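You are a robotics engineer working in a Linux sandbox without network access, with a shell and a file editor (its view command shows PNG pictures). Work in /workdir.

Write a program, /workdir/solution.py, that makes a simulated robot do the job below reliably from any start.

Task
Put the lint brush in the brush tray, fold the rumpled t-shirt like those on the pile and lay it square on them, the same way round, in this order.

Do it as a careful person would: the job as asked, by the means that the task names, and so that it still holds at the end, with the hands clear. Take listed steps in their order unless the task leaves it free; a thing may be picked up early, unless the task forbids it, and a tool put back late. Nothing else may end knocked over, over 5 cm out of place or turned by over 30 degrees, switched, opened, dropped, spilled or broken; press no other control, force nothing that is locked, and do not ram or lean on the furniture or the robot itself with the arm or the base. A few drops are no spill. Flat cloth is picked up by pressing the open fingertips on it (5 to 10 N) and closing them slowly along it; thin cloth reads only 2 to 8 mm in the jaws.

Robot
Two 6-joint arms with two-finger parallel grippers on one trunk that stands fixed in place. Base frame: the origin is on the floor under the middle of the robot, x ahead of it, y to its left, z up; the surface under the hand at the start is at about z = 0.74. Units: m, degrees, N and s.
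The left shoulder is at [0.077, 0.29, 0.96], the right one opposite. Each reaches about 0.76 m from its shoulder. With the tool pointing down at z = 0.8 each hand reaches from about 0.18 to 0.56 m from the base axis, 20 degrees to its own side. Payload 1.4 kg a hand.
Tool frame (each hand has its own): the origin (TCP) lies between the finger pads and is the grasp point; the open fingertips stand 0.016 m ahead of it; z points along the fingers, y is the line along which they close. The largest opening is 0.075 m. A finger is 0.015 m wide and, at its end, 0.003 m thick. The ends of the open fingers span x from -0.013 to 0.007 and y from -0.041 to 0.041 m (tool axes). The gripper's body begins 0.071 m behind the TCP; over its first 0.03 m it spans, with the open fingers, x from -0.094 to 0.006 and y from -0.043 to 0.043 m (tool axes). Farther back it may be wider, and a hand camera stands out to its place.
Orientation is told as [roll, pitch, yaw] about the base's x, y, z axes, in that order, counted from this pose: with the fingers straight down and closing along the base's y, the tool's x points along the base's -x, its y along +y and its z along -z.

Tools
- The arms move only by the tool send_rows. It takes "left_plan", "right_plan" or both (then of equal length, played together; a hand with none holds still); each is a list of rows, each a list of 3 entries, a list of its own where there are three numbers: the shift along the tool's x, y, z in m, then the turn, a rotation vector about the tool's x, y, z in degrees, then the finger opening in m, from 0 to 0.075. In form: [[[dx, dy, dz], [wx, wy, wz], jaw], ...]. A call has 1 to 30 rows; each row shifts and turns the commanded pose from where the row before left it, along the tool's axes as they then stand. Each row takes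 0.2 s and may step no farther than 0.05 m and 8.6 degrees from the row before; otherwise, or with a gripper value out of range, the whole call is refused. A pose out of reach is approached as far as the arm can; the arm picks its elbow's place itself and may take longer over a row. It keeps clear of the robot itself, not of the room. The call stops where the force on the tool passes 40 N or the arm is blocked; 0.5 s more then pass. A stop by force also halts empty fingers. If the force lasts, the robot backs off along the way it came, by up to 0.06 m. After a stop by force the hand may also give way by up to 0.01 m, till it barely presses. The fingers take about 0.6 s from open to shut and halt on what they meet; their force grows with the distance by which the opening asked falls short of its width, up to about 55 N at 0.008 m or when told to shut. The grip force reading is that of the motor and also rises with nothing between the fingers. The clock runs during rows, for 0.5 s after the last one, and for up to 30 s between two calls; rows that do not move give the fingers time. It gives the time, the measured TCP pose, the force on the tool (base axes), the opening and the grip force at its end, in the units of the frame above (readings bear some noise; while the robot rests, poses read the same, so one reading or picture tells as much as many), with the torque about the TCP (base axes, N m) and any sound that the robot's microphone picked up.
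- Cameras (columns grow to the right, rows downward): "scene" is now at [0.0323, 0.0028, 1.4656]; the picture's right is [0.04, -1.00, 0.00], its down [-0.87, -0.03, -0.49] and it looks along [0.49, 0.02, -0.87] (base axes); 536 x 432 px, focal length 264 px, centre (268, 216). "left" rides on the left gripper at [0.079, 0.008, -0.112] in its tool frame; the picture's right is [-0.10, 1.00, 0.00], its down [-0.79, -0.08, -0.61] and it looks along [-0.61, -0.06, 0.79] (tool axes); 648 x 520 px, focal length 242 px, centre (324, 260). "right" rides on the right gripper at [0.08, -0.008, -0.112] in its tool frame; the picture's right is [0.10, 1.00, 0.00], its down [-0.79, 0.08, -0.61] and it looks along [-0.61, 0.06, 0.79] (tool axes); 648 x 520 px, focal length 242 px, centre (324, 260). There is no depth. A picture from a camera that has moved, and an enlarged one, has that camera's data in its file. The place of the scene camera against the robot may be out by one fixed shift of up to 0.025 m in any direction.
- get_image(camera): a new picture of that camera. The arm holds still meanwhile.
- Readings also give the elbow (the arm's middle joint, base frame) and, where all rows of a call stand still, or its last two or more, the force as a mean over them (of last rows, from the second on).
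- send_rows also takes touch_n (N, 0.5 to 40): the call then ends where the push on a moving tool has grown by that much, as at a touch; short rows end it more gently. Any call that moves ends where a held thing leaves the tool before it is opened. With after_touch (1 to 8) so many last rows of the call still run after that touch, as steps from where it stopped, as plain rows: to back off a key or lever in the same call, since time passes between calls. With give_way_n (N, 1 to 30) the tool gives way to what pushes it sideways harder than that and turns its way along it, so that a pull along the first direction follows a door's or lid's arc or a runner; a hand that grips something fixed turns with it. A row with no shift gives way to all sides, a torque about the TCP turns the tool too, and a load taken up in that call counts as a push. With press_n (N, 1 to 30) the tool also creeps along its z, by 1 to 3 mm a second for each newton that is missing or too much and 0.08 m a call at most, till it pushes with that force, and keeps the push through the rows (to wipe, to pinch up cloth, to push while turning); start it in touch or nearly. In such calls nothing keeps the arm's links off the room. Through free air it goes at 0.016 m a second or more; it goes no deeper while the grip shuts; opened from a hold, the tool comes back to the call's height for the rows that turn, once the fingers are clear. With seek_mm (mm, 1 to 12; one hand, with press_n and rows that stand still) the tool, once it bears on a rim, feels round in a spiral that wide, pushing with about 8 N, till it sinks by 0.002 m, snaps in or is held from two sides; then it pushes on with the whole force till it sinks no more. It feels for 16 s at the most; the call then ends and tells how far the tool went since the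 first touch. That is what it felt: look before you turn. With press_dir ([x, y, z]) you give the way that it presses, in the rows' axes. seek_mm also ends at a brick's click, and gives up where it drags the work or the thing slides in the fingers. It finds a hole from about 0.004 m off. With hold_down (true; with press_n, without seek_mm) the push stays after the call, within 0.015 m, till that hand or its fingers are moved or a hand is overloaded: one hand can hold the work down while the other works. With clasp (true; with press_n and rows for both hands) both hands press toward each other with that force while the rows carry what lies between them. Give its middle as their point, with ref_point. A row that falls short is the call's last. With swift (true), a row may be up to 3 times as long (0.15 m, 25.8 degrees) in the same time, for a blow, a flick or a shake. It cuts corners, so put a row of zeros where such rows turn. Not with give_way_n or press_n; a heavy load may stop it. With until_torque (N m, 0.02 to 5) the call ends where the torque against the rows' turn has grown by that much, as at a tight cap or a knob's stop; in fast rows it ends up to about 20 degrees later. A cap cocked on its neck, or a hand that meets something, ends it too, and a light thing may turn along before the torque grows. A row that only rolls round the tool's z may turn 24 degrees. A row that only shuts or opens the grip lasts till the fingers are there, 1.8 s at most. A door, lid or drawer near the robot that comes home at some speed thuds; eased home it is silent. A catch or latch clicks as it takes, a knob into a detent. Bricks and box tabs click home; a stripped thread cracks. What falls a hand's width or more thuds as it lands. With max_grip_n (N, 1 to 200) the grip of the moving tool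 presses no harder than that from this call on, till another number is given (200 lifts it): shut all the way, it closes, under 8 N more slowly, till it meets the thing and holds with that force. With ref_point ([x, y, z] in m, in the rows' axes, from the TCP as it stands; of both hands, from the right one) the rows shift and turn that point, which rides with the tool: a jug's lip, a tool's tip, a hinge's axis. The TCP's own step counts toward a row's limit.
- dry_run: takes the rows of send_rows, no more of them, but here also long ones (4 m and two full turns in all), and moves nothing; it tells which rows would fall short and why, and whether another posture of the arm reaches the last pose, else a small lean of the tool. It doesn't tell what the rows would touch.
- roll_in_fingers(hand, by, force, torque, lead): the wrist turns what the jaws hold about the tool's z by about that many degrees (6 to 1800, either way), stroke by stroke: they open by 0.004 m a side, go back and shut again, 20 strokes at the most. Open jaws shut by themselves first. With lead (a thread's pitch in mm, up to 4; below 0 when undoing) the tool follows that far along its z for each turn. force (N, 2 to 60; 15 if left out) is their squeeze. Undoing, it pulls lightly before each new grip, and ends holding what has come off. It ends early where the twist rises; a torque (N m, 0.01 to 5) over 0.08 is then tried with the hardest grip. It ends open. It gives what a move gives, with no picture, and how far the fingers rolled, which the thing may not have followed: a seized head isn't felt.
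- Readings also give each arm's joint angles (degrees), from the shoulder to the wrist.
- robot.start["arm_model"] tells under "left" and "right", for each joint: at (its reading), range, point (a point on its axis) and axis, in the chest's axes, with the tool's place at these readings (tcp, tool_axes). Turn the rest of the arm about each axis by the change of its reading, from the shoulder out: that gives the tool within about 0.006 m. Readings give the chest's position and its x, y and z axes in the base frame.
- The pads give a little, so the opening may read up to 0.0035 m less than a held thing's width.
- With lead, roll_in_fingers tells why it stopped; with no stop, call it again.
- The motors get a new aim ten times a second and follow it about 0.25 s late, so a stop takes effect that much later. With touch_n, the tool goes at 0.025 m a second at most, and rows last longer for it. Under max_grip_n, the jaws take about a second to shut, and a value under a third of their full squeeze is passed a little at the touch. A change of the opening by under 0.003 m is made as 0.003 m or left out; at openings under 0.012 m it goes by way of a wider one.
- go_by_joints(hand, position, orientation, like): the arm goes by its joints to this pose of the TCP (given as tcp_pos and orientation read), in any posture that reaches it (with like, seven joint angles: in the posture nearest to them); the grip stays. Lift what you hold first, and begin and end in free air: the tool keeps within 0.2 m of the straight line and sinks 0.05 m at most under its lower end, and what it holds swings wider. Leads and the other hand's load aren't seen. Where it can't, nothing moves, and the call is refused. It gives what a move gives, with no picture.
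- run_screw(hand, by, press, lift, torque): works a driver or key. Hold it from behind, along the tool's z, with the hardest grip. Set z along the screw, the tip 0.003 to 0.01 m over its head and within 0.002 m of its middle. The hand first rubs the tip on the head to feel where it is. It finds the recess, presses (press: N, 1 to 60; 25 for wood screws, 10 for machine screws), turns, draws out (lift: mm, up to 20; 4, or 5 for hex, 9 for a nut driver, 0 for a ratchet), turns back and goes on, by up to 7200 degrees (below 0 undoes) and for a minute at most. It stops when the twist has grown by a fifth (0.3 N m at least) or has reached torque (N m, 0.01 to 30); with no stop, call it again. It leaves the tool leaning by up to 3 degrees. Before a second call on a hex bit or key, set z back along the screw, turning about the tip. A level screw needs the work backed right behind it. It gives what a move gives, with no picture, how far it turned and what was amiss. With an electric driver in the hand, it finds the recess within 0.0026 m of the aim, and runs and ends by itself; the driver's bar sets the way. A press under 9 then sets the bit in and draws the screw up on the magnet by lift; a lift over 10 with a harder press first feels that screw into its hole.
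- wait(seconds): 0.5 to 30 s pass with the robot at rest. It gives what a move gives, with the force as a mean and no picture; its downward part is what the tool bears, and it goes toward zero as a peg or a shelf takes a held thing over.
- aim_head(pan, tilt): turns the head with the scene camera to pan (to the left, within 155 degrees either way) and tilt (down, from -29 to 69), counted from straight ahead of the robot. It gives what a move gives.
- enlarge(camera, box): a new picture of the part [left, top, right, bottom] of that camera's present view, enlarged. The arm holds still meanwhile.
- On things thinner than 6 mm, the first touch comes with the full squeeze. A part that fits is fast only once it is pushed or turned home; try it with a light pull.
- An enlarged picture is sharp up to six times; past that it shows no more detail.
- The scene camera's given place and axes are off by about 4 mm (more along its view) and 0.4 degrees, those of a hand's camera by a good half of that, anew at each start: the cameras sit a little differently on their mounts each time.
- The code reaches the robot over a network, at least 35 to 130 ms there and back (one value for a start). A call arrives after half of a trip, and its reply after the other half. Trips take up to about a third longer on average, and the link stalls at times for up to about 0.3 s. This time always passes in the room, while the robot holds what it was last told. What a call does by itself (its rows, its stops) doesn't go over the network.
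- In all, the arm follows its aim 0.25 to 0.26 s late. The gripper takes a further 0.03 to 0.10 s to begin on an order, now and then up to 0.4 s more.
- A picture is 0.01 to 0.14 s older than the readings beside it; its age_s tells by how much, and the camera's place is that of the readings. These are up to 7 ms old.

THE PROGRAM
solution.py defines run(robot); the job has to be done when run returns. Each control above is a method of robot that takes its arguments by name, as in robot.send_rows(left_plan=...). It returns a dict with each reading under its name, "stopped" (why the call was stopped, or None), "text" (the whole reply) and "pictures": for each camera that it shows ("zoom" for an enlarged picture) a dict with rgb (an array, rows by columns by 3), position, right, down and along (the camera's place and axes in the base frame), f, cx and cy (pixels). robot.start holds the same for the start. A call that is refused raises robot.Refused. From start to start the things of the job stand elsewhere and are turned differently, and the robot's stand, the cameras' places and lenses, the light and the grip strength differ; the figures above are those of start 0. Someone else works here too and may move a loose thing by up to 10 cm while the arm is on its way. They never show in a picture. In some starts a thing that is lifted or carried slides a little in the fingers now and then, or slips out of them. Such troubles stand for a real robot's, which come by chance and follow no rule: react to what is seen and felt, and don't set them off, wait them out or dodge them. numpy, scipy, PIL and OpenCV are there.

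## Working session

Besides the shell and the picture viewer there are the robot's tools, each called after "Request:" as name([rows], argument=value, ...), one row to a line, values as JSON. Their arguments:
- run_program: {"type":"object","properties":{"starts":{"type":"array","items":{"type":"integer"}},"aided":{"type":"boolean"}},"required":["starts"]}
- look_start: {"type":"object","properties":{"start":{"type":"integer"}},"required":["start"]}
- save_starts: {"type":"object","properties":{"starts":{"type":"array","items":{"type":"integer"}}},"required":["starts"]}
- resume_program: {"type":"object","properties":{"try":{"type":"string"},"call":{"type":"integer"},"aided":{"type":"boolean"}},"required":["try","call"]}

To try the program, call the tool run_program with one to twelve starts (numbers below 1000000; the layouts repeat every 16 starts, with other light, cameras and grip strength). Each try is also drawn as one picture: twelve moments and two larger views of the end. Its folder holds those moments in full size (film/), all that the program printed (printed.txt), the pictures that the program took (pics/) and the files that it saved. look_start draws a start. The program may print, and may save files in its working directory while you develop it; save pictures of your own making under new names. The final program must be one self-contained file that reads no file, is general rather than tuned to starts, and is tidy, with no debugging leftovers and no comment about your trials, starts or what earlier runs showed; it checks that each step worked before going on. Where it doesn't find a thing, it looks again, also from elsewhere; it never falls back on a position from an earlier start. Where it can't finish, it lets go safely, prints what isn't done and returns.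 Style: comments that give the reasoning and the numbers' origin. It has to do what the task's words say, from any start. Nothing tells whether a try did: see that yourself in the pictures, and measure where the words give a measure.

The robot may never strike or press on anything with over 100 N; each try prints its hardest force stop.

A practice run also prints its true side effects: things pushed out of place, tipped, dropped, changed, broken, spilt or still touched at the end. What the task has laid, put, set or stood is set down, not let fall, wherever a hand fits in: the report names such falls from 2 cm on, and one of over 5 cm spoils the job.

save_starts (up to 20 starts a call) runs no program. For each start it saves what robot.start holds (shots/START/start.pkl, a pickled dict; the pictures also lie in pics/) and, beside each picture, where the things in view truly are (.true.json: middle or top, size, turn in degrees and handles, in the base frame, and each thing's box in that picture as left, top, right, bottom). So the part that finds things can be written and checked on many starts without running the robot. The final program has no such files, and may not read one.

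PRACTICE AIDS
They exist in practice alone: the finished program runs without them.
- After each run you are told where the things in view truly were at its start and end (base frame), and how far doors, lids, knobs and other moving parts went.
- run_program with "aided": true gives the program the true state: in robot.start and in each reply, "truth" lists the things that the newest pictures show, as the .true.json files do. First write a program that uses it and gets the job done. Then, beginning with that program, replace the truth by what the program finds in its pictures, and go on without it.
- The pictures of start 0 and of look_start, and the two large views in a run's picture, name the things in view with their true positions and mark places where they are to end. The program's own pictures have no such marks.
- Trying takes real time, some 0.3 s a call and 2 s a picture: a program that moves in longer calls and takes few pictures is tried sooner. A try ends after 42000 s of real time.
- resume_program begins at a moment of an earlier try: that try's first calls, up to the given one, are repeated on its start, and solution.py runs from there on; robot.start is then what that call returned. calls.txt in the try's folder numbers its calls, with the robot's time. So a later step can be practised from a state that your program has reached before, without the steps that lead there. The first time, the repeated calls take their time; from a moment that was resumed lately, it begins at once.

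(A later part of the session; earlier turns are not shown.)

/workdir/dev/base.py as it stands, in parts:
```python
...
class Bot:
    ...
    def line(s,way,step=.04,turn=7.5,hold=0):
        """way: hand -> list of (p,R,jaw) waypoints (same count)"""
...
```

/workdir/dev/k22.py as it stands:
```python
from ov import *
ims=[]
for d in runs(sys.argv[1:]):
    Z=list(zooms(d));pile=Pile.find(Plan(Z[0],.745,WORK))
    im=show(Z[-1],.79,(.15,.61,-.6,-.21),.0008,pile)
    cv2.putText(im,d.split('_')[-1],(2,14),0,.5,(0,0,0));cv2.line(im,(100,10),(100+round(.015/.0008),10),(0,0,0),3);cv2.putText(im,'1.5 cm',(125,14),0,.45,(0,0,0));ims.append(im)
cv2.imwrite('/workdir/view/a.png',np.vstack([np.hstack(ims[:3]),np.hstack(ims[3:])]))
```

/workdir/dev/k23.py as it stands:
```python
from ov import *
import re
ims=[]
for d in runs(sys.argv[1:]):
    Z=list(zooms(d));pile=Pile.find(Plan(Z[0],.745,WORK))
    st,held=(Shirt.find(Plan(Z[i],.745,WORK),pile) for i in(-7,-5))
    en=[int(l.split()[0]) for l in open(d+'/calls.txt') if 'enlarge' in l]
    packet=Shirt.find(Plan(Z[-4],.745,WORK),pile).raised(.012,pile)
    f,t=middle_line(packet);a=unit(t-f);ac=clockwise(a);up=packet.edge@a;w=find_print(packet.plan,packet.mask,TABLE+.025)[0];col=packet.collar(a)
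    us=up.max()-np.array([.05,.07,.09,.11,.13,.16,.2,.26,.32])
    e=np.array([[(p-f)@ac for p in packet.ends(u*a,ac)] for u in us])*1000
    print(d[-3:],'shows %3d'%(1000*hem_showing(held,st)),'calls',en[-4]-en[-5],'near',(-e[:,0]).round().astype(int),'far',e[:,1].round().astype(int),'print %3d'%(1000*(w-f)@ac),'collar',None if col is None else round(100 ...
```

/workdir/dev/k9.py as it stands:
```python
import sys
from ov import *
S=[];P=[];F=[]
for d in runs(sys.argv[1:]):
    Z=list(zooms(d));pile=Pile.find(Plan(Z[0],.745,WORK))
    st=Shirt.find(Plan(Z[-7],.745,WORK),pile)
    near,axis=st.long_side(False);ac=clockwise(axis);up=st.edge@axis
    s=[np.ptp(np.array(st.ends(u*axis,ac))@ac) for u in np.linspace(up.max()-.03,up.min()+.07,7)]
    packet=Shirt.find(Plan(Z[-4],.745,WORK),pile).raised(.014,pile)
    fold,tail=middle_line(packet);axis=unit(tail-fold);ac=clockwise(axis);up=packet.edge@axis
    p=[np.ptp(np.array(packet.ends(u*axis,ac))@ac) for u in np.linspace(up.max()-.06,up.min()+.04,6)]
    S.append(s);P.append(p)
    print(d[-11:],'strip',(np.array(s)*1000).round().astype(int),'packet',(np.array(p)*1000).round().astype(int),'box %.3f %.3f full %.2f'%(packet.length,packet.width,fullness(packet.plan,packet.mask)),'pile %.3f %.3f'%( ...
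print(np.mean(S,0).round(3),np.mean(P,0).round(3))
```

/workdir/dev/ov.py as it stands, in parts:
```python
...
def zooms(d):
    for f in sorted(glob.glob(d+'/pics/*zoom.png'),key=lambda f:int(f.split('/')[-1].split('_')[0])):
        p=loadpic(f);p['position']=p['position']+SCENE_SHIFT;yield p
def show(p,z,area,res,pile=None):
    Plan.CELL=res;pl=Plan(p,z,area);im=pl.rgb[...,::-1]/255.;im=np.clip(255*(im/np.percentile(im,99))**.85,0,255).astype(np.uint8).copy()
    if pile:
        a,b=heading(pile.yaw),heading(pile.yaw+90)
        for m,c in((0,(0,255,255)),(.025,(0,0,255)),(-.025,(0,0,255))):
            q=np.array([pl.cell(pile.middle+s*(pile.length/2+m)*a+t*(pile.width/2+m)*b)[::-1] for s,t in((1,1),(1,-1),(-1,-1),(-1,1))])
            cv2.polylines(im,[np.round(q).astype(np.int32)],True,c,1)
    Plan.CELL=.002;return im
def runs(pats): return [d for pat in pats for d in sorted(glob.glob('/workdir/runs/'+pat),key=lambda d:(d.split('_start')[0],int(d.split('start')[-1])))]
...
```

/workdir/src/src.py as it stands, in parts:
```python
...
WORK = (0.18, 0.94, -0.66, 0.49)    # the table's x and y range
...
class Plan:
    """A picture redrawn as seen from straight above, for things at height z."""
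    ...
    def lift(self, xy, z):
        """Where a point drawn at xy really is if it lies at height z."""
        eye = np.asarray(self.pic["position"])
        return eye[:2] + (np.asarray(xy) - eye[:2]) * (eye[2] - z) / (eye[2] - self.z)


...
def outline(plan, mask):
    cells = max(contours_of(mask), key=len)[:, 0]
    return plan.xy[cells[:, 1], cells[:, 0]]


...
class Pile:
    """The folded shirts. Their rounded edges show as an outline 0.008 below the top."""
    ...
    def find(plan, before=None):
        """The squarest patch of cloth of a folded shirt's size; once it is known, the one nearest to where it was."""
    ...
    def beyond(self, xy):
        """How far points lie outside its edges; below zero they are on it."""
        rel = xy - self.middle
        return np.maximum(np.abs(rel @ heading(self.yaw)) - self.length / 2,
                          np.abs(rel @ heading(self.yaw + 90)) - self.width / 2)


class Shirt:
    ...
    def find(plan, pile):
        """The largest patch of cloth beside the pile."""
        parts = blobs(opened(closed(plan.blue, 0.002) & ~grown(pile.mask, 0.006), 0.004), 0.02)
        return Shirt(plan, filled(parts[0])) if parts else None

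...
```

Request:
run_program(starts=[102,103,104,105,106,107,108,109,110,111])

```text
start 102: the program ran to its end; ended at 343 s after 207 calls; force stops 0; side effects: none; picture: runs/083_start102/film.png
truly, at the start (base frame, m): lint brush middle [0.502, 0.333, 0.752], turned 4.0 degrees; brush tray top [0.71, -0.353, 0.744], turned -71.0 degrees; cleanroom t-shirt middle [0.451, -0.041, 0.754], its own corners (two of the hem, then the upper outer ends) [[0.212, 0.164, 0.742], [0.201, -0.19, 0.764], [0.577, -0.237, 0.743], [0.594, 0.231, 0.747]], the middle of its top edge [0.597, -0.049, 0.77], 44% lying open; folded cleanroom t-shirt middle [0.366, -0.396, 0.769], turned -89.0 degrees; folded cleanroom t-shirt middle [0.384, -0.403, 0.749], turned -92.0 degrees
truly, at the end (base frame, m): lint brush middle [0.716, -0.333, 0.756], turned -75.0 degrees; brush tray top [0.71, -0.353, 0.744], turned -71.0 degrees; cleanroom t-shirt middle [0.347, -0.399, 0.792], its own corners (two of the hem, then the upper outer ends) [[0.48, -0.339, 0.786], [0.458, -0.453, 0.793], [0.349, -0.393, 0.786], [0.439, -0.403, 0.785]], the middle of its top edge [0.533, -0.41, 0.781], 28% lying open; folded cleanroom t-shirt middle [0.366, -0.396, 0.769], turned -89.0 degrees; folded cleanroom t-shirt middle [0.384, -0.403, 0.749], turned -92.0 degrees
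The t-shirt lies on the pile: it passes the pile's edges by 0.3 cm and its middle is 0.2 cm off.

start 103: the program ran to its end; ended at 354 s after 202 calls; force stops 0; side effects: none; picture: runs/083_start103/film.png
truly, at the start (base frame, m): lint brush middle [0.441, 0.303, 0.752], turned -21.0 degrees; brush tray top [0.677, -0.358, 0.744], turned -80.0 degrees; cleanroom t-shirt middle [0.451, -0.041, 0.754], its own corners (two of the hem, then the upper outer ends) [[0.212, 0.164, 0.742], [0.201, -0.19, 0.764], [0.577, -0.237, 0.743], [0.594, 0.231, 0.747]], the middle of its top edge [0.597, -0.049, 0.77], 44% lying open; folded cleanroom t-shirt middle [0.367, -0.396, 0.769], turned -89.0 degrees; folded cleanroom t-shirt middle [0.385, -0.403, 0.749], turned -91.0 degrees
truly, at the end (base frame, m): lint brush middle [0.677, -0.354, 0.756], turned -83.0 degrees; brush tray top [0.677, -0.358, 0.744], turned -80.0 degrees; cleanroom t-shirt middle [0.353, -0.403, 0.792], its own corners (two of the hem, then the upper outer ends) [[0.474, -0.337, 0.787], [0.467, -0.454, 0.789], [0.385, -0.399, 0.784], [0.407, -0.464, 0.808]], the middle of its top edge [0.543, -0.4, 0.781], 29% lying open; folded cleanroom t-shirt middle [0.367, -0.396, 0.769], turned -89.0 degrees; folded cleanroom t-shirt middle [0.385, -0.403, 0.749], turned -91.0 degrees
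The t-shirt lies on the pile: it passes the pile's edges by 0.9 cm and its middle is 0.5 cm off.

start 104: the program ran to its end; ended at 363 s after 218 calls; force stops 0; side effects: none; picture: runs/083_start104/film.png
truly, at the start (base frame, m): lint brush middle [0.351, 0.264, 0.752], turned -6.0 degrees; brush tray top [0.753, -0.282, 0.744], turned -85.0 degrees; cleanroom t-shirt middle [0.451, -0.041, 0.754], its own corners (two of the hem, then the upper outer ends) [[0.212, 0.164, 0.742], [0.201, -0.19, 0.764], [0.577, -0.237, 0.743], [0.594, 0.231, 0.747]], the middle of its top edge [0.597, -0.049, 0.77], 44% lying open; folded cleanroom t-shirt middle [0.367, -0.396, 0.769], turned -89.0 degrees; folded cleanroom t-shirt middle [0.385, -0.403, 0.749], turned -91.0 degrees
truly, at the end (base frame, m): lint brush middle [0.742, -0.28, 0.756], turned -89.0 degrees; brush tray top [0.753, -0.282, 0.744], turned -85.0 degrees; cleanroom t-shirt middle [0.348, -0.393, 0.791], its own corners (two of the hem, then the upper outer ends) [[0.446, -0.346, 0.789], [0.437, -0.429, 0.79], [0.386, -0.382, 0.784], [0.44, -0.434, 0.805]], the middle of its top edge [0.542, -0.401, 0.781], 30% lying open; folded cleanroom t-shirt middle [0.367, -0.396, 0.769], turned -89.0 degrees; folded cleanroom t-shirt middle [0.385, -0.403, 0.749], turned -91.0 degrees
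The t-shirt lies on the pile: it passes the pile's edges by 1.1 cm and its middle is 0.4 cm off.

start 105: the program ran to its end; ended at 355 s after 202 calls; force stops 0; side effects: none; picture: runs/083_start105/film.png
truly, at the start (base frame, m): lint brush middle [0.404, 0.315, 0.752], turned -45.0 degrees; brush tray top [0.696, -0.401, 0.744], turned -85.0 degrees; cleanroom t-shirt middle [0.451, -0.041, 0.754], its own corners (two of the hem, then the upper outer ends) [[0.212, 0.164, 0.742], [0.201, -0.19, 0.764], [0.577, -0.237, 0.743], [0.594, 0.231, 0.747]], the middle of its top edge [0.597, -0.049, 0.77], 44% lying open; folded cleanroom t-shirt middle [0.367, -0.396, 0.769], turned -89.0 degrees; folded cleanroom t-shirt middle [0.385, -0.403, 0.749], turned -91.0 degrees
truly, at the end (base frame, m): lint brush middle [0.705, -0.407, 0.756], turned -86.0 degrees; brush tray top [0.696, -0.401, 0.744], turned -85.0 degrees; cleanroom t-shirt middle [0.344, -0.395, 0.794], its own corners (two of the hem, then the upper outer ends) [[0.441, -0.343, 0.786], [0.443, -0.478, 0.79], [0.318, -0.45, 0.795], [0.417, -0.446, 0.816]], the middle of its top edge [0.532, -0.408, 0.781], 27% lying open; folded cleanroom t-shirt middle [0.367, -0.396, 0.769], turned -89.0 degrees; folded cleanroom t-shirt middle [0.385, -0.403, 0.749], turned -91.0 degrees
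The t-shirt lies on the pile: it passes the pile's edges by 0.2 cm and its middle is 0.6 cm off.

start 106: the program ran to its end; ended at 355 s after 207 calls; force stops 0; side effects: none; picture: runs/083_start106/film.png
truly, at the start (base frame, m): lint brush middle [0.452, 0.317, 0.752], turned 6.0 degrees; cleanroom t-shirt middle [0.451, -0.041, 0.754], its own corners (two of the hem, then the upper outer ends) [[0.212, 0.164, 0.742], [0.201, -0.19, 0.764], [0.577, -0.237, 0.743], [0.594, 0.231, 0.747]], the middle of its top edge [0.597, -0.049, 0.77], 44% lying open; folded cleanroom t-shirt middle [0.367, -0.396, 0.769], turned -89.0 degrees; folded cleanroom t-shirt middle [0.385, -0.403, 0.749], turned -91.0 degrees
truly, at the end (base frame, m): lint brush middle [0.736, -0.341, 0.756], turned -96.0 degrees; brush tray top [0.726, -0.36, 0.744], turned -93.0 degrees; cleanroom t-shirt middle [0.338, -0.389, 0.794], its own corners (two of the hem, then the upper outer ends) [[0.427, -0.308, 0.785], [0.457, -0.468, 0.785], [0.343, -0.41, 0.795], [0.363, -0.367, 0.787]], the middle of its top edge [0.53, -0.395, 0.781], 29% lying open; folded cleanroom t-shirt middle [0.367, -0.397, 0.769], turned -89.0 degrees; folded cleanroom t-shirt middle [0.385, -0.403, 0.749], turned -91.0 degrees
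The t-shirt lies on the pile: it passes the pile's edges by 1.7 cm and its middle is 0.8 cm off.

start 107: the program ran to its end; ended at 333 s after 204 calls; force stops 0; side effects: none; picture: runs/083_start107/film.png
truly, at the start (base frame, m): lint brush middle [0.47, 0.322, 0.752], turned 12.0 degrees; cleanroom t-shirt middle [0.451, -0.041, 0.754], its own corners (two of the hem, then the upper outer ends) [[0.212, 0.164, 0.742], [0.201, -0.19, 0.764], [0.577, -0.237, 0.743], [0.594, 0.231, 0.747]], the middle of its top edge [0.597, -0.049, 0.77], 44% lying open; folded cleanroom t-shirt middle [0.367, -0.396, 0.769], turned -89.0 degrees; folded cleanroom t-shirt middle [0.385, -0.403, 0.749], turned -91.0 degrees
truly, at the end (base frame, m): lint brush middle [0.706, -0.341, 0.756], turned -107.0 degrees; brush tray top [0.721, -0.359, 0.744], turned -103.0 degrees; cleanroom t-shirt middle [0.346, -0.392, 0.793], its own corners (two of the hem, then the upper outer ends) [[0.459, -0.308, 0.785], [0.471, -0.455, 0.796], [0.36, -0.397, 0.784], [0.418, -0.436, 0.802]], the middle of its top edge [0.53, -0.397, 0.781], 28% lying open; folded cleanroom t-shirt middle [0.367, -0.396, 0.769], turned -89.0 degrees; folded cleanroom t-shirt middle [0.385, -0.403, 0.749], turned -91.0 degrees
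The t-shirt lies on the pile: it passes the pile's edges by 2.0 cm and its middle is 0.4 cm off.

start 108: the program ran to its end; ended at 345 s after 202 calls; force stops 0; side effects: none; picture: runs/083_start108/film.png
truly, at the start (base frame, m): lint brush middle [0.38, 0.317, 0.752], turned -44.0 degrees; brush tray top [0.699, -0.361, 0.744], turned -61.0 degrees; cleanroom t-shirt middle [0.451, -0.041, 0.754], its own corners (two of the hem, then the upper outer ends) [[0.212, 0.164, 0.742], [0.201, -0.19, 0.764], [0.577, -0.237, 0.743], [0.594, 0.231, 0.747]], the middle of its top edge [0.597, -0.049, 0.77], 44% lying open; folded cleanroom t-shirt middle [0.367, -0.396, 0.769], turned -89.0 degrees; folded cleanroom t-shirt middle [0.385, -0.403, 0.749], turned -91.0 degrees
truly, at the end (base frame, m): lint brush middle [0.695, -0.352, 0.756], turned -61.0 degrees; brush tray top [0.699, -0.361, 0.744], turned -61.0 degrees; cleanroom t-shirt middle [0.352, -0.397, 0.793], its own corners (two of the hem, then the upper outer ends) [[0.455, -0.326, 0.791], [0.454, -0.475, 0.789], [0.365, -0.438, 0.784], [0.425, -0.438, 0.809]], the middle of its top edge [0.535, -0.413, 0.781], 28% lying open; folded cleanroom t-shirt middle [0.367, -0.396, 0.769], turned -89.0 degrees; folded cleanroom t-shirt middle [0.385, -0.403, 0.749], turned -91.0 degrees
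The t-shirt lies on the pile: it passes the pile's edges by 0.2 cm and its middle is 0.3 cm off.

start 109: the program ran to its end; ended at 350 s after 203 calls; force stops 0; side effects: none; picture: runs/083_start109/film.png
truly, at the start (base frame, m): lint brush middle [0.43, 0.331, 0.752], turned 23.0 degrees; brush tray top [0.697, -0.382, 0.744], turned -69.0 degrees; cleanroom t-shirt middle [0.451, -0.041, 0.754], its own corners (two of the hem, then the upper outer ends) [[0.212, 0.164, 0.742], [0.201, -0.19, 0.764], [0.577, -0.237, 0.743], [0.594, 0.231, 0.747]], the middle of its top edge [0.597, -0.049, 0.77], 44% lying open; folded cleanroom t-shirt middle [0.367, -0.396, 0.769], turned -89.0 degrees; folded cleanroom t-shirt middle [0.385, -0.403, 0.749], turned -91.0 degrees
truly, at the end (base frame, m): lint brush middle [0.715, -0.391, 0.756], turned -78.0 degrees; brush tray top [0.698, -0.381, 0.744], turned -69.0 degrees; cleanroom t-shirt middle [0.349, -0.401, 0.793], its own corners (two of the hem, then the upper outer ends) [[0.454, -0.325, 0.785], [0.474, -0.451, 0.793], [0.367, -0.426, 0.794], [0.406, -0.466, 0.813]], the middle of its top edge [0.544, -0.403, 0.781], 28% lying open; folded cleanroom t-shirt middle [0.367, -0.396, 0.769], turned -89.0 degrees; folded cleanroom t-shirt middle [0.385, -0.403, 0.749], turned -91.0 degrees
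The t-shirt lies on the pile: it passes the pile's edges by 0.9 cm and its middle is 0.4 cm off.

start 110: the program ran to its end; ended at 331 s after 198 calls; force stops 0; side effects: none; picture: runs/083_start110/film.png
truly, at the start (base frame, m): lint brush middle [0.354, 0.29, 0.752], turned 6.0 degrees; brush tray top [0.737, -0.311, 0.744], turned -97.0 degrees; cleanroom t-shirt middle [0.451, -0.041, 0.754], its own corners (two of the hem, then the upper outer ends) [[0.212, 0.164, 0.742], [0.201, -0.19, 0.764], [0.577, -0.237, 0.743], [0.594, 0.231, 0.747]], the middle of its top edge [0.597, -0.049, 0.77], 44% lying open; folded cleanroom t-shirt middle [0.367, -0.396, 0.769], turned -89.0 degrees; folded cleanroom t-shirt middle [0.385, -0.403, 0.749], turned -91.0 degrees
truly, at the end (base frame, m): lint brush middle [0.719, -0.311, 0.756], turned -98.0 degrees; brush tray top [0.737, -0.311, 0.744], turned -97.0 degrees; cleanroom t-shirt middle [0.351, -0.395, 0.793], its own corners (two of the hem, then the upper outer ends) [[0.473, -0.349, 0.784], [0.462, -0.49, 0.79], [0.32, -0.453, 0.789], [0.423, -0.423, 0.785]], the middle of its top edge [0.542, -0.425, 0.781], 28% lying open; folded cleanroom t-shirt middle [0.367, -0.396, 0.769], turned -89.0 degrees; folded cleanroom t-shirt middle [0.385, -0.403, 0.749], turned -91.0 degrees
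The t-shirt lies on the pile: it passes the pile's edges by 0.3 cm and its middle is 0.6 cm off.

start 111: the program ran to its end; ended at 345 s after 204 calls; force stops 0; side effects: none; picture: runs/083_start111/film.png
truly, at the start (base frame, m): lint brush middle [0.346, 0.245, 0.752], turned -34.0 degrees; brush tray top [0.72, -0.345, 0.744], turned -89.0 degrees; cleanroom t-shirt middle [0.451, -0.041, 0.754], its own corners (two of the hem, then the upper outer ends) [[0.212, 0.164, 0.742], [0.201, -0.19, 0.764], [0.577, -0.237, 0.743], [0.594, 0.231, 0.747]], the middle of its top edge [0.597, -0.049, 0.77], 44% lying open; folded cleanroom t-shirt middle [0.367, -0.396, 0.769], turned -89.0 degrees; folded cleanroom t-shirt middle [0.385, -0.403, 0.749], turned -91.0 degrees; brush tray middle [0.72, -0.345, 0.752], turned -89.0 degrees
truly, at the end (base frame, m): lint brush middle [0.718, -0.341, 0.756], turned -91.0 degrees; brush tray top [0.72, -0.345, 0.744], turned -89.0 degrees; cleanroom t-shirt middle [0.348, -0.406, 0.792], its own corners (two of the hem, then the upper outer ends) [[0.479, -0.362, 0.786], [0.452, -0.502, 0.791], [0.352, -0.441, 0.793], [0.437, -0.443, 0.79]], the middle of its top edge [0.53, -0.424, 0.781], 28% lying open; folded cleanroom t-shirt middle [0.367, -0.396, 0.769], turned -89.0 degrees; folded cleanroom t-shirt middle [0.385, -0.403, 0.749], turned -91.0 degrees
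The t-shirt lies on the pile: it passes the pile's edges by 0.5 cm and its middle is 0.7 cm off.
```

```bash
cd /workdir/dev; cmp ../solution.py ../runs/083_start111/solution.py && echo "file = tested"; cp ../solution.py ../src/final_083.py; (python3 k9.py '083*' > /tmp/k9.txt & python3 k24.py '083*' > /tmp/k24.txt & python3 k23.py '083*' > /tmp/k23.txt; wait); cat /tmp/k9.txt /tmp/k24.txt /tmp/k23.txt; python3 k22.py '083_start10[2-7]'; cp ../view/a.png ../view/end083a.png; python3 k22.py '083_start10[6-9]' '083_start11?'; cp ../view/a.png ../view/end083b.png
```

```text
file = tested
83_start102 strip [245 263 268 271 267 267 258] packet [267 277 274 283 286 287] box 0.372 0.292 full 0.90 pile 0.354 0.283
83_start103 strip [245 261 265 268 265 259 260] packet [271 277 279 278 275 273] box 0.374 0.281 full 0.93 pile 0.356 0.283
83_start104 strip [240 257 268 267 266 265 268] packet [270 282 284 287 284 284] box 0.383 0.288 full 0.92 pile 0.354 0.285
83_start105 strip [226 250 266 270 264 260 252] packet [264 263 263 269 268 269] box 0.371 0.274 full 0.93 pile 0.354 0.283
83_start106 strip [261 279 275 275 277 279 271] packet [276 293 299 302 291 285] box 0.376 0.304 full 0.91 pile 0.357 0.285
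83_start107 strip [269 270 270 270 265 263 261] packet [270 286 281 282 276 273] box 0.359 0.287 full 0.92 pile 0.351 0.280
83_start108 strip [225 258 266 267 263 265 261] packet [262 273 275 277 275 273] box 0.360 0.281 full 0.92 pile 0.347 0.277
83_start109 strip [235 259 277 281 277 271 261] packet [259 271 276 288 292 294] box 0.371 0.293 full 0.91 pile 0.362 0.289
83_start110 strip [253 259 268 269 263 259 251] packet [259 267 273 275 271 275] box 0.375 0.280 full 0.91 pile 0.350 0.285
83_start111 strip [246 263 269 272 271 274 265] packet [278 282 286 284 278 280] box 0.366 0.292 full 0.91 pile 0.353 0.281
[0.245 0.262 0.269 0.271 0.268 0.266 0.261] [0.268 0.277 0.279 0.283 0.28  0.279]
083_start102 astray   4 top   8 bottom  -2 offx   1 offy   2 dL  20 dW  11 pilex 359 left   6 right  10
083_start103 astray   0 top  16 bottom   3 offx   5 offy   1 dL  18 dW  -2 pilex 370 left   6 right   8
083_start104 astray   4 top  18 bottom   0 offx   2 offy   4 dL  26 dW   4 pilex 365 left  12 right   6
083_start105 astray   0 top   3 bottom   0 offx  -3 offy   6 dL  18 dW  -7 pilex 361 left   8 right  -5
083_start106 astray   4 top   1 bottom  -4 offx  -8 offy  -4 dL  20 dW  19 pilex 363 left  25 right   0
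083_start107 astray   4 top   5 bottom   3 offx  -4 offy   2 dL   9 dW   7 pilex 364 left  27 right   3
083_start108 astray   4 top   7 bottom   3 offx   3 offy   0 dL  12 dW   4 pilex 358 left   9 right   3
083_start109 astray   8 top  15 bottom   3 offx   4 offy  -1 dL  13 dW   5 pilex 360 left   8 right   4
083_start110 astray   0 top   9 bottom  -3 offx   6 offy  -1 dL  24 dW  -3 pilex 351 left   8 right   2
083_start111 astray   4 top   6 bottom  -3 offx  -2 offy  -7 dL  16 dW  14 pilex 371 left   8 right  12
[ 3.200e+00  8.800e+00 -0.000e+00  3.000e-01  1.000e-01  1.740e+01
  5.200e+00  3.622e+02  1.170e+01  4.300e+00] [2.4 5.4 2.8 4.1 3.6 5.1 7.6 5.5 7.4 4.7]
[[ 1.    0.18  0.22 -0.13 -0.34 -0.41  0.61  0.05  0.2   0.3 ]
 [ 0.18  1.    0.43  0.77  0.21  0.26 -0.3   0.13 -0.47  0.46]
 [ 0.22  0.43  1.    0.33  0.32 -0.66 -0.39  0.14 -0.04 -0.02]
 [-0.13  0.77  0.33  1.    0.17  0.23 -0.55 -0.3  -0.73  0.33]]
1 [ 0.7733  0.4279 -0.0011] 0.0049
2 [-0.0627 -0.378   0.0067] 0.0021
3 [-0.0802  0.1735 -0.0024] 0.004
102 shows  26 calls 9 near [135 134 130 145 135 132 135 137 142] far [128 133 136 136 139 141 147 146 146] print   4 collar 0
103 shows  -8 calls 4 near [125 129 131 130 130 133 134 134 135] far [142 146 148 145 147 146 147 142 142] print -16 collar -9
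104 shows  -3 calls 4 near [133 133 136 139 147 145 143 140 140] far [138 137 138 138 139 141 142 142 144] print -14 collar -2
105 shows   0 calls 4 near [132 134 135 133 133 131 129 130 132] far [133 133 128 130 132 134 139 138 137] print   0 collar 1
106 shows -14 calls 4 near [138 143 146 149 152 151 149 146 139] far [132 139 144 145 144 148 152 151 144] print  -5 collar 3
107 shows  -2 calls 4 near [133 132 136 142 137 138 137 135 134] far [135 138 142 144 143 144 147 141 140] print -15 collar -2
108 shows   8 calls 4 near [127 130 135 142 142 139 136 135 133] far [135 134 131 130 131 137 142 141 141] print  -5 collar -2
109 shows   9 calls 4 near [129 128 136 139 140 138 139 143 142] far [129 134 134 133 133 135 142 148 150] print   2 collar -2
110 shows   0 calls 4 near [136 134 140 142 140 140 138 137 133] far [123 125 125 127 129 133 139 140 140] print   6 collar 6
111 shows  -8 calls 4 near [136 140 142 142 142 140 140 139 137] far [142 140 136 140 147 146 148 143 143] print  -1 collar 0
```

View /workdir/view/end083a.png

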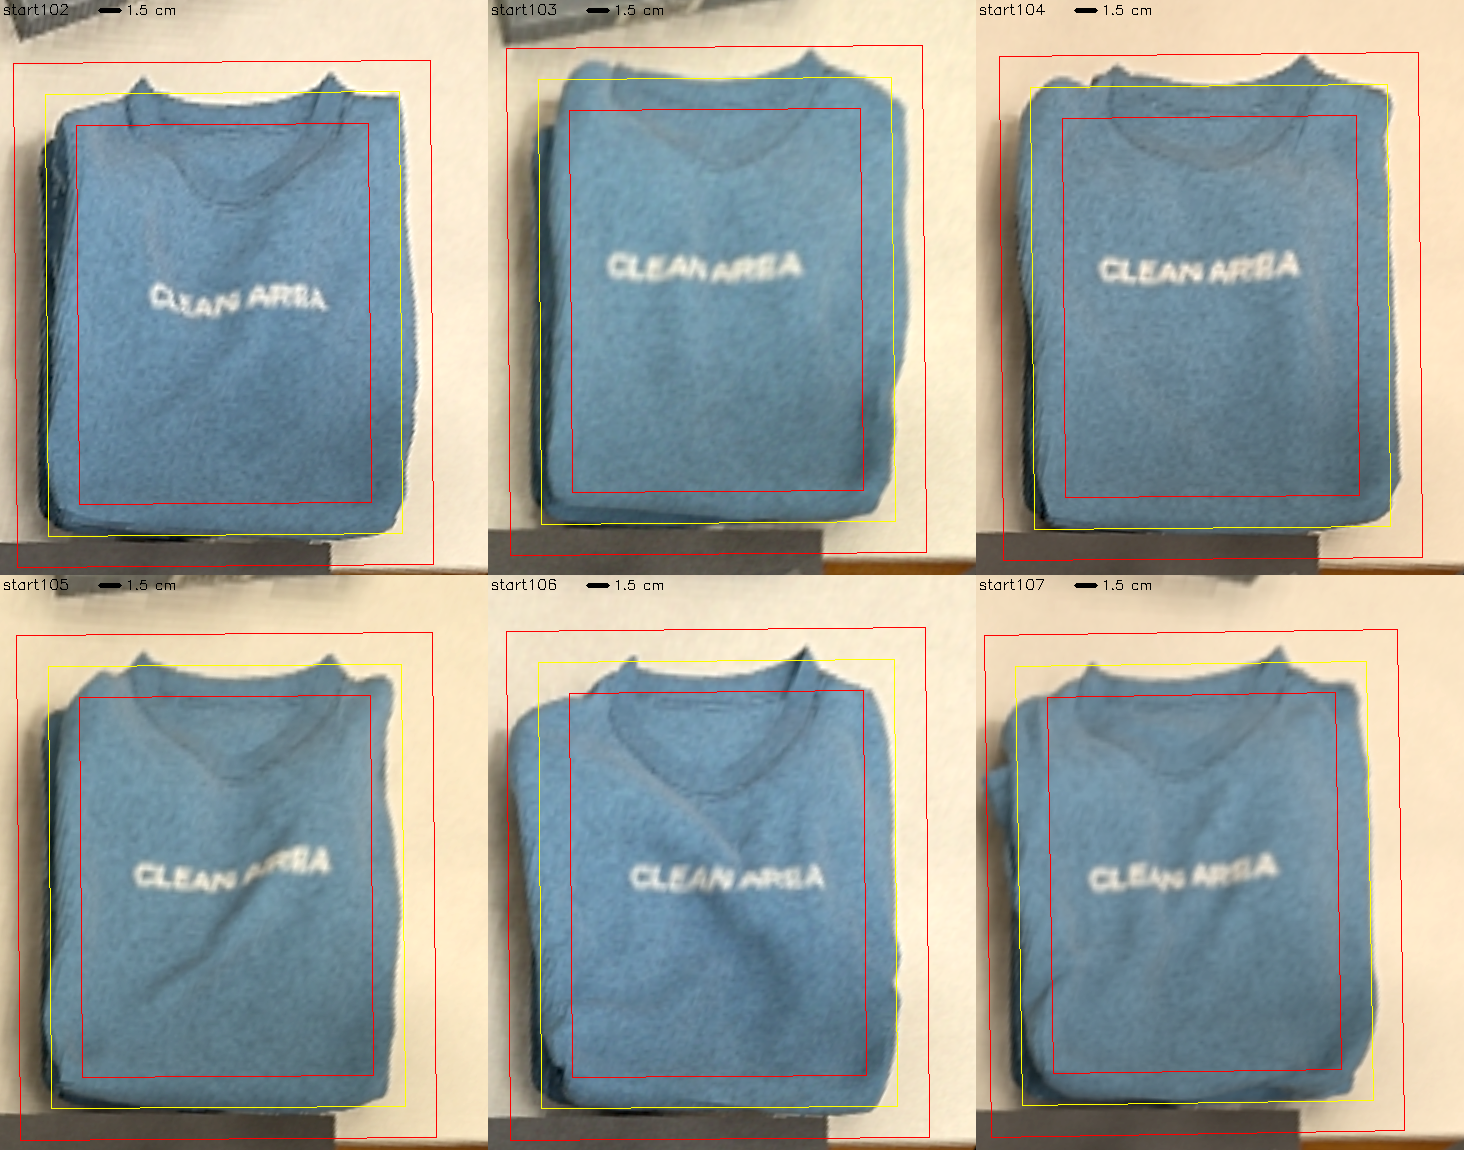

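View /workdir/view/end083b.png

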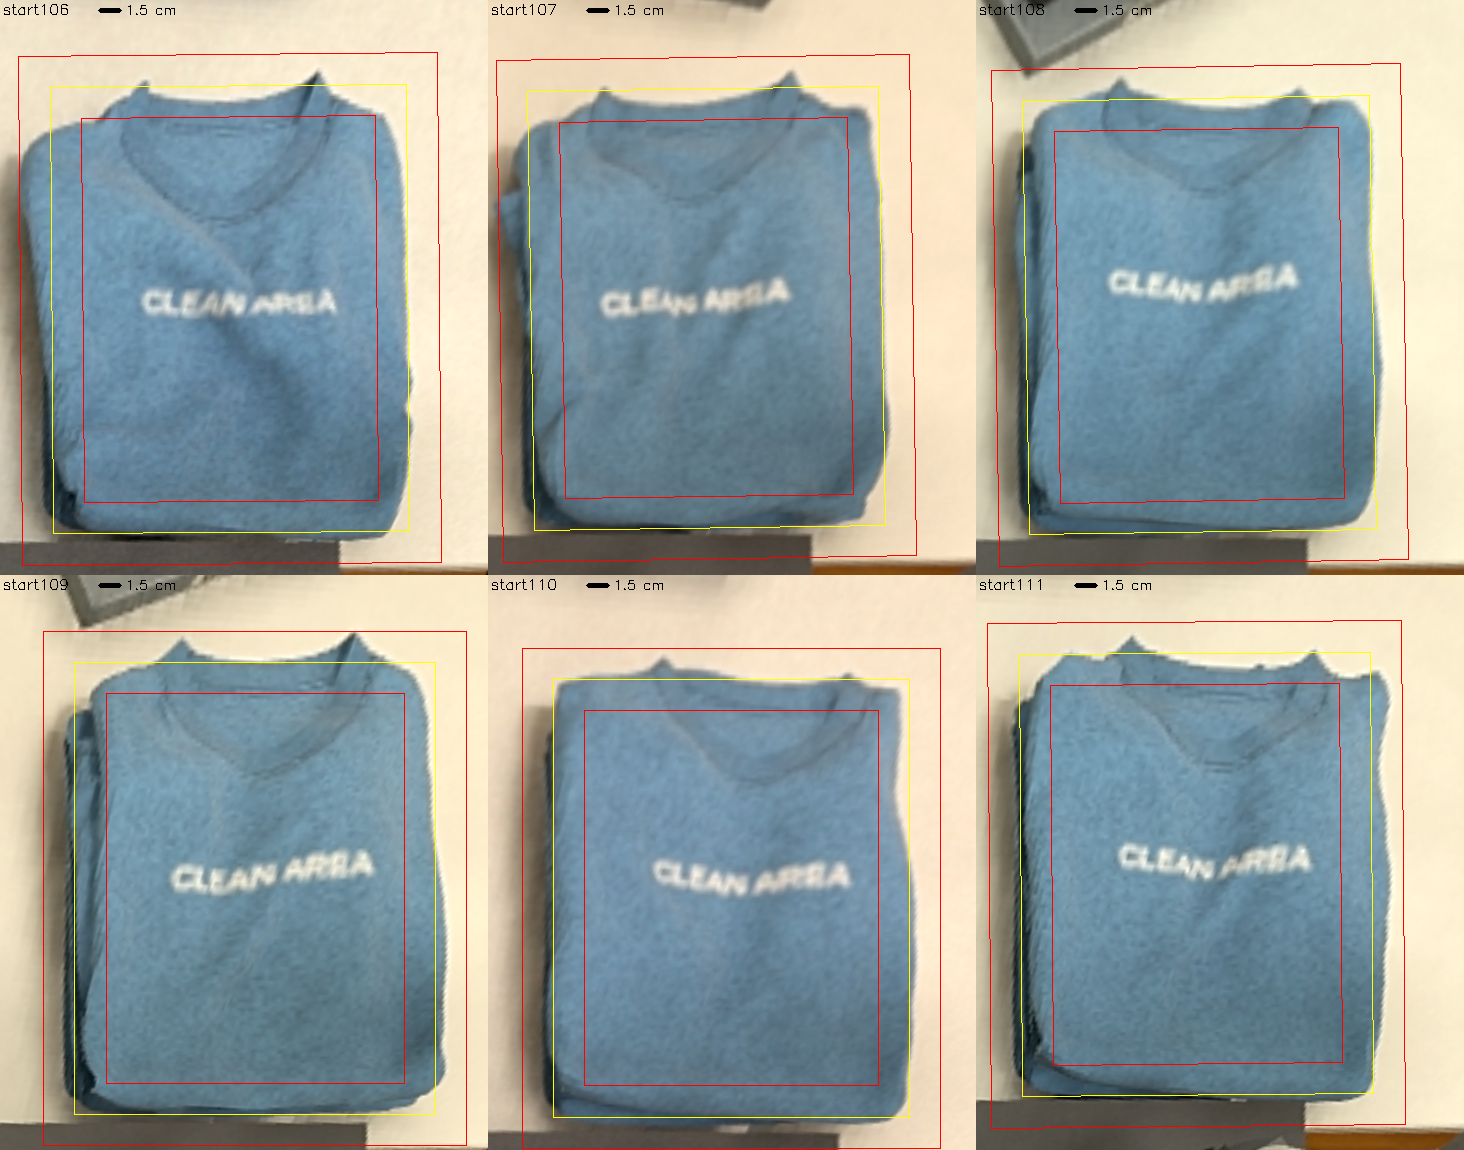

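```bash
cd /workdir/dev; cat > k25.py <<'E'
from ov import *
ims=[]
for d in runs(sys.argv[1:]):
    Z=list(zooms(d));pile=Pile.find(Plan(Z[0],.745,WORK))
    now=Pile.find(Plan(Z[-1],.745,WORK),pile)
    print(d[-3:],'pile',pile.middle.round(3),'%.3f x %.3f yaw %.1f'%(pile.length,pile.width,pile.yaw))
    for z in (.772,.78,.785,.79,.80):
        e=now.plan.lift(outline(now.plan,now.mask),z);i=np.argmax(e[:,1])
        print('  z',z,'beyond box %.1f mm'%(1000*pile.beyond(e).max()),' from middle - 143: %.1f'%(1000*(e[i,1]-pile.middle[1]-.143)))
    e=now.plan.lift(outline(now.plan,now.mask),.785)-pile.middle
    xs=np.arange(-.16,.17,.02);print('  left profile',[int(round(1000*e[np.abs(e[:,0]-x)<.006,1].max())) for x in xs])
    e=pile.edge-pile.middle;print('  pile profile',[int(round(1000*e[np.abs(e[:,0]-x)<.006,1].max())) for x in xs])
    for p in (Z[0],Z[-1]):
        im=show(p,.785,(.16,.58,-.36,-.19),.00045,pile)
        cv2.putText(im,d.split('_')[-1],(2,14),0,.5,(0,0,0));cv2.line(im,(100,10),(100+round(.015/.00045),10),(0,0,0),3);ims.append(im)
cv2.imwrite('/workdir/view/close083.png',np.hstack(ims))
E
python3 k25.py '083_start10[67]'
```

```text
106 pile [ 0.363 -0.394] 0.357 x 0.285 yaw 0.5
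  z 0.772 beyond box 17.3 mm  from middle - 143: 17.6
  z 0.78 beyond box 20.0 mm  from middle - 143: 20.3
  z 0.785 beyond box 21.7 mm  from middle - 143: 22.0
  z 0.79 beyond box 23.4 mm  from middle - 143: 23.6
  z 0.8 beyond box 26.8 mm  from middle - 143: 27.0
  left profile [144, 146, 146, 146, 146, 146, 148, 148, 152, 154, 156, 159, 163, 165, 163, 154, 103]
  pile profile [139, 141, 141, 141, 141, 141, 139, 139, 139, 141, 141, 141, 141, 141, 143, 141, 122]
107 pile [ 0.364 -0.384] 0.351 x 0.280 yaw 0.9
  z 0.772 beyond box 19.5 mm  from middle - 143: 18.1
  z 0.78 beyond box 22.2 mm  from middle - 143: 20.6
  z 0.785 beyond box 23.8 mm  from middle - 143: 22.2
  z 0.79 beyond box 25.5 mm  from middle - 143: 23.8
  z 0.8 beyond box 28.8 mm  from middle - 143: 27.0
  left profile [141, 143, 143, 143, 143, 143, 143, 143, 146, 148, 150, 160, 165, 156, 150, 144, 107]
  pile profile [136, 138, 138, 138, 138, 138, 138, 138, 138, 138, 140, 140, 140, 142, 142, 140, 105]
```

View /workdir/view/close083.png

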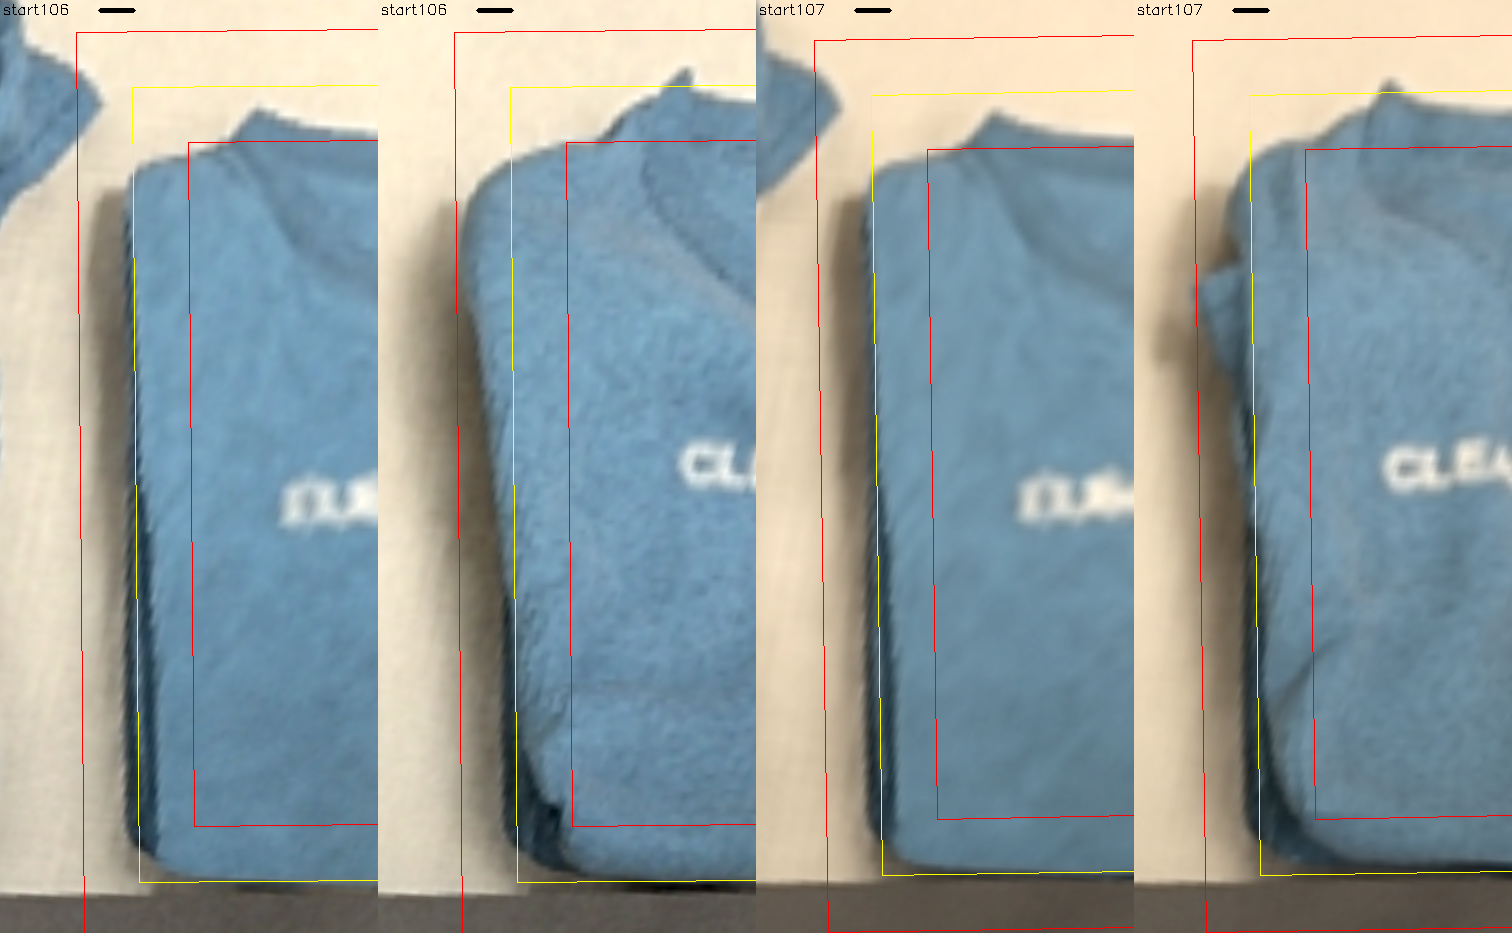

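View /workdir/runs/083_start106/film.png

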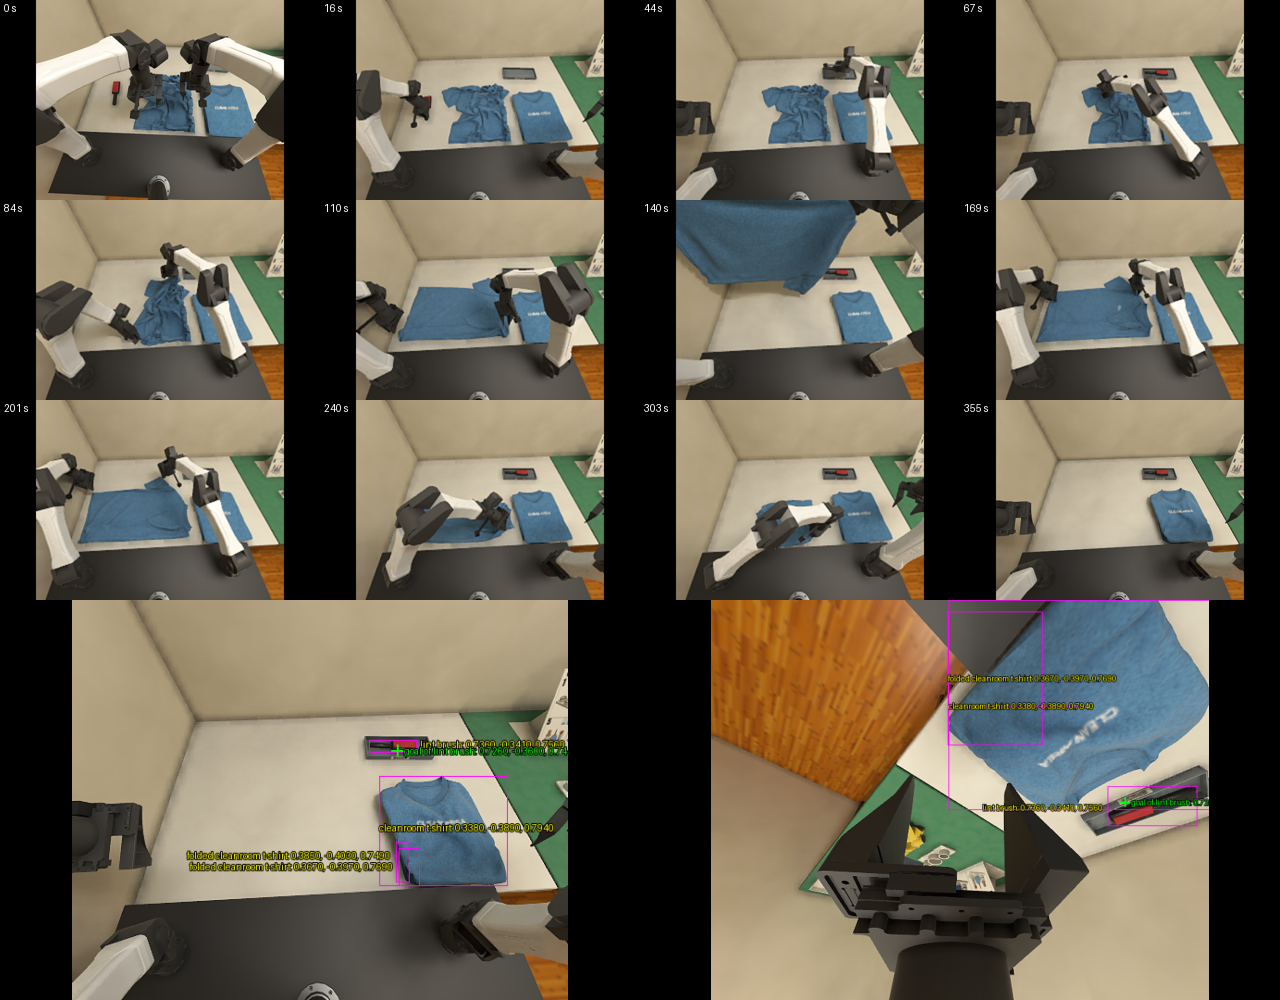

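View /workdir/runs/083_start107/film.png

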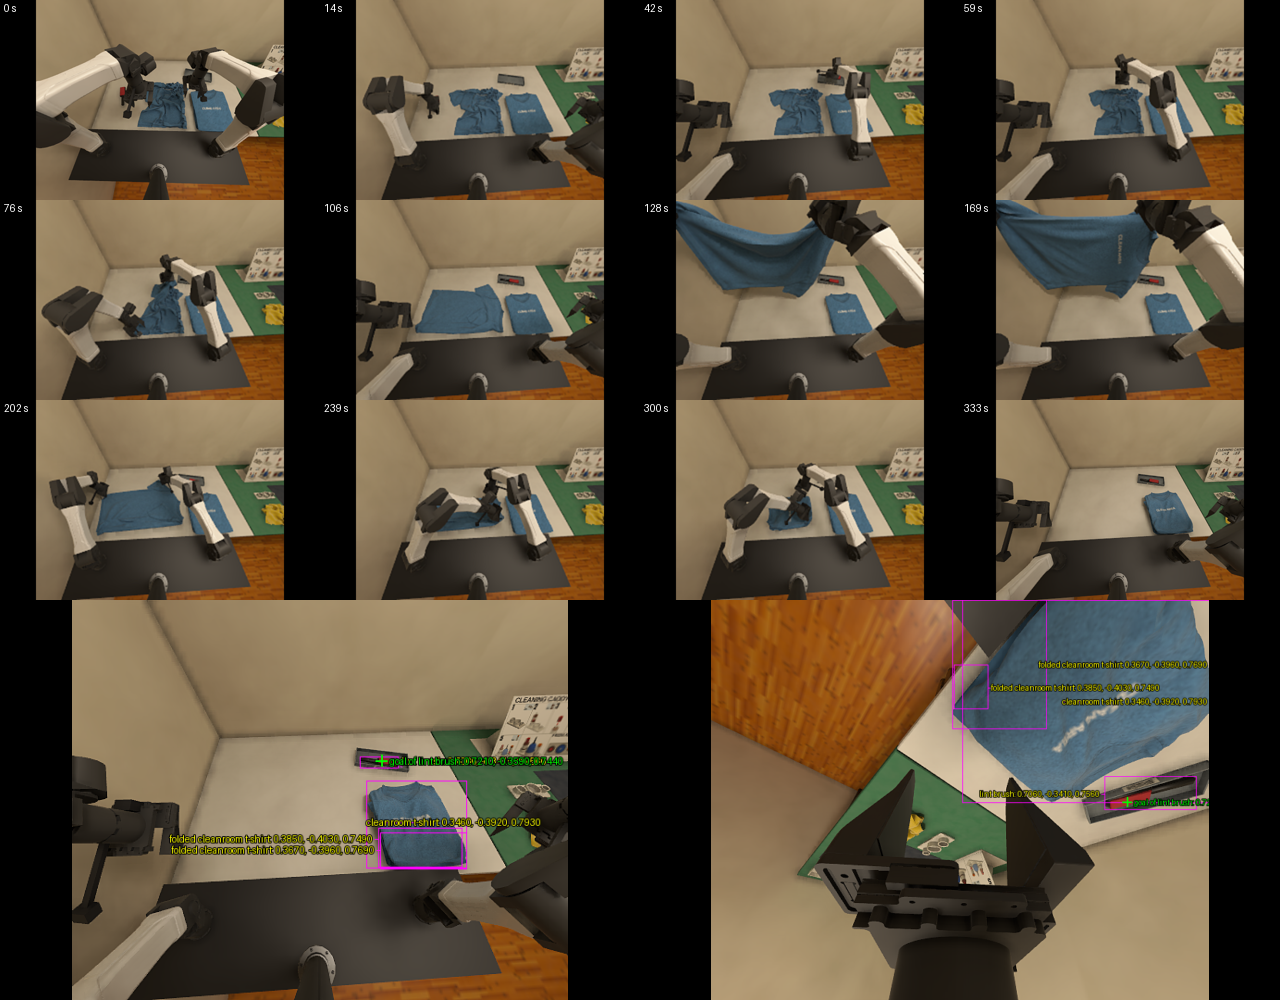

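```bash
cd /workdir; cmp solution.py runs/083_start102/solution.py && echo "identical to the tested file"; grep -n "^import\|^from" solution.py; echo "-- file access / aids / debug:"; grep -nE "\bopen\(|imwrite|imread|pickle|np\.(load|save)|truth|DEBUG|TODO" solution.py; echo "-- talk of trials:"; grep -niE "#.*(trial|start [0-9]|earlier run|run [0-9])" solution.py; echo "-- prints:"; grep -nE "^\s*print\(" solution.py
```

```text
identical to the tested file
13:import cv2
14:import numpy as np
15:from scipy.spatial.transform import Rotation
-- file access / aids / debug:
613:    def open(self, hands, jaw):
629:        self.open(HANDS, 0.045)
825:    body.open([hand], 0.042)
-- talk of trials:
-- prints:
925:            print(f"Trying again: {trouble}.")
1332:            print(f"Trying again: {trouble}.")
1464:    print(f"The t-shirt lies on the pile: {measures}.")
1482:        print(f"Stopped: {trouble}. Not done: {'; '.join(to_do)}.")
```

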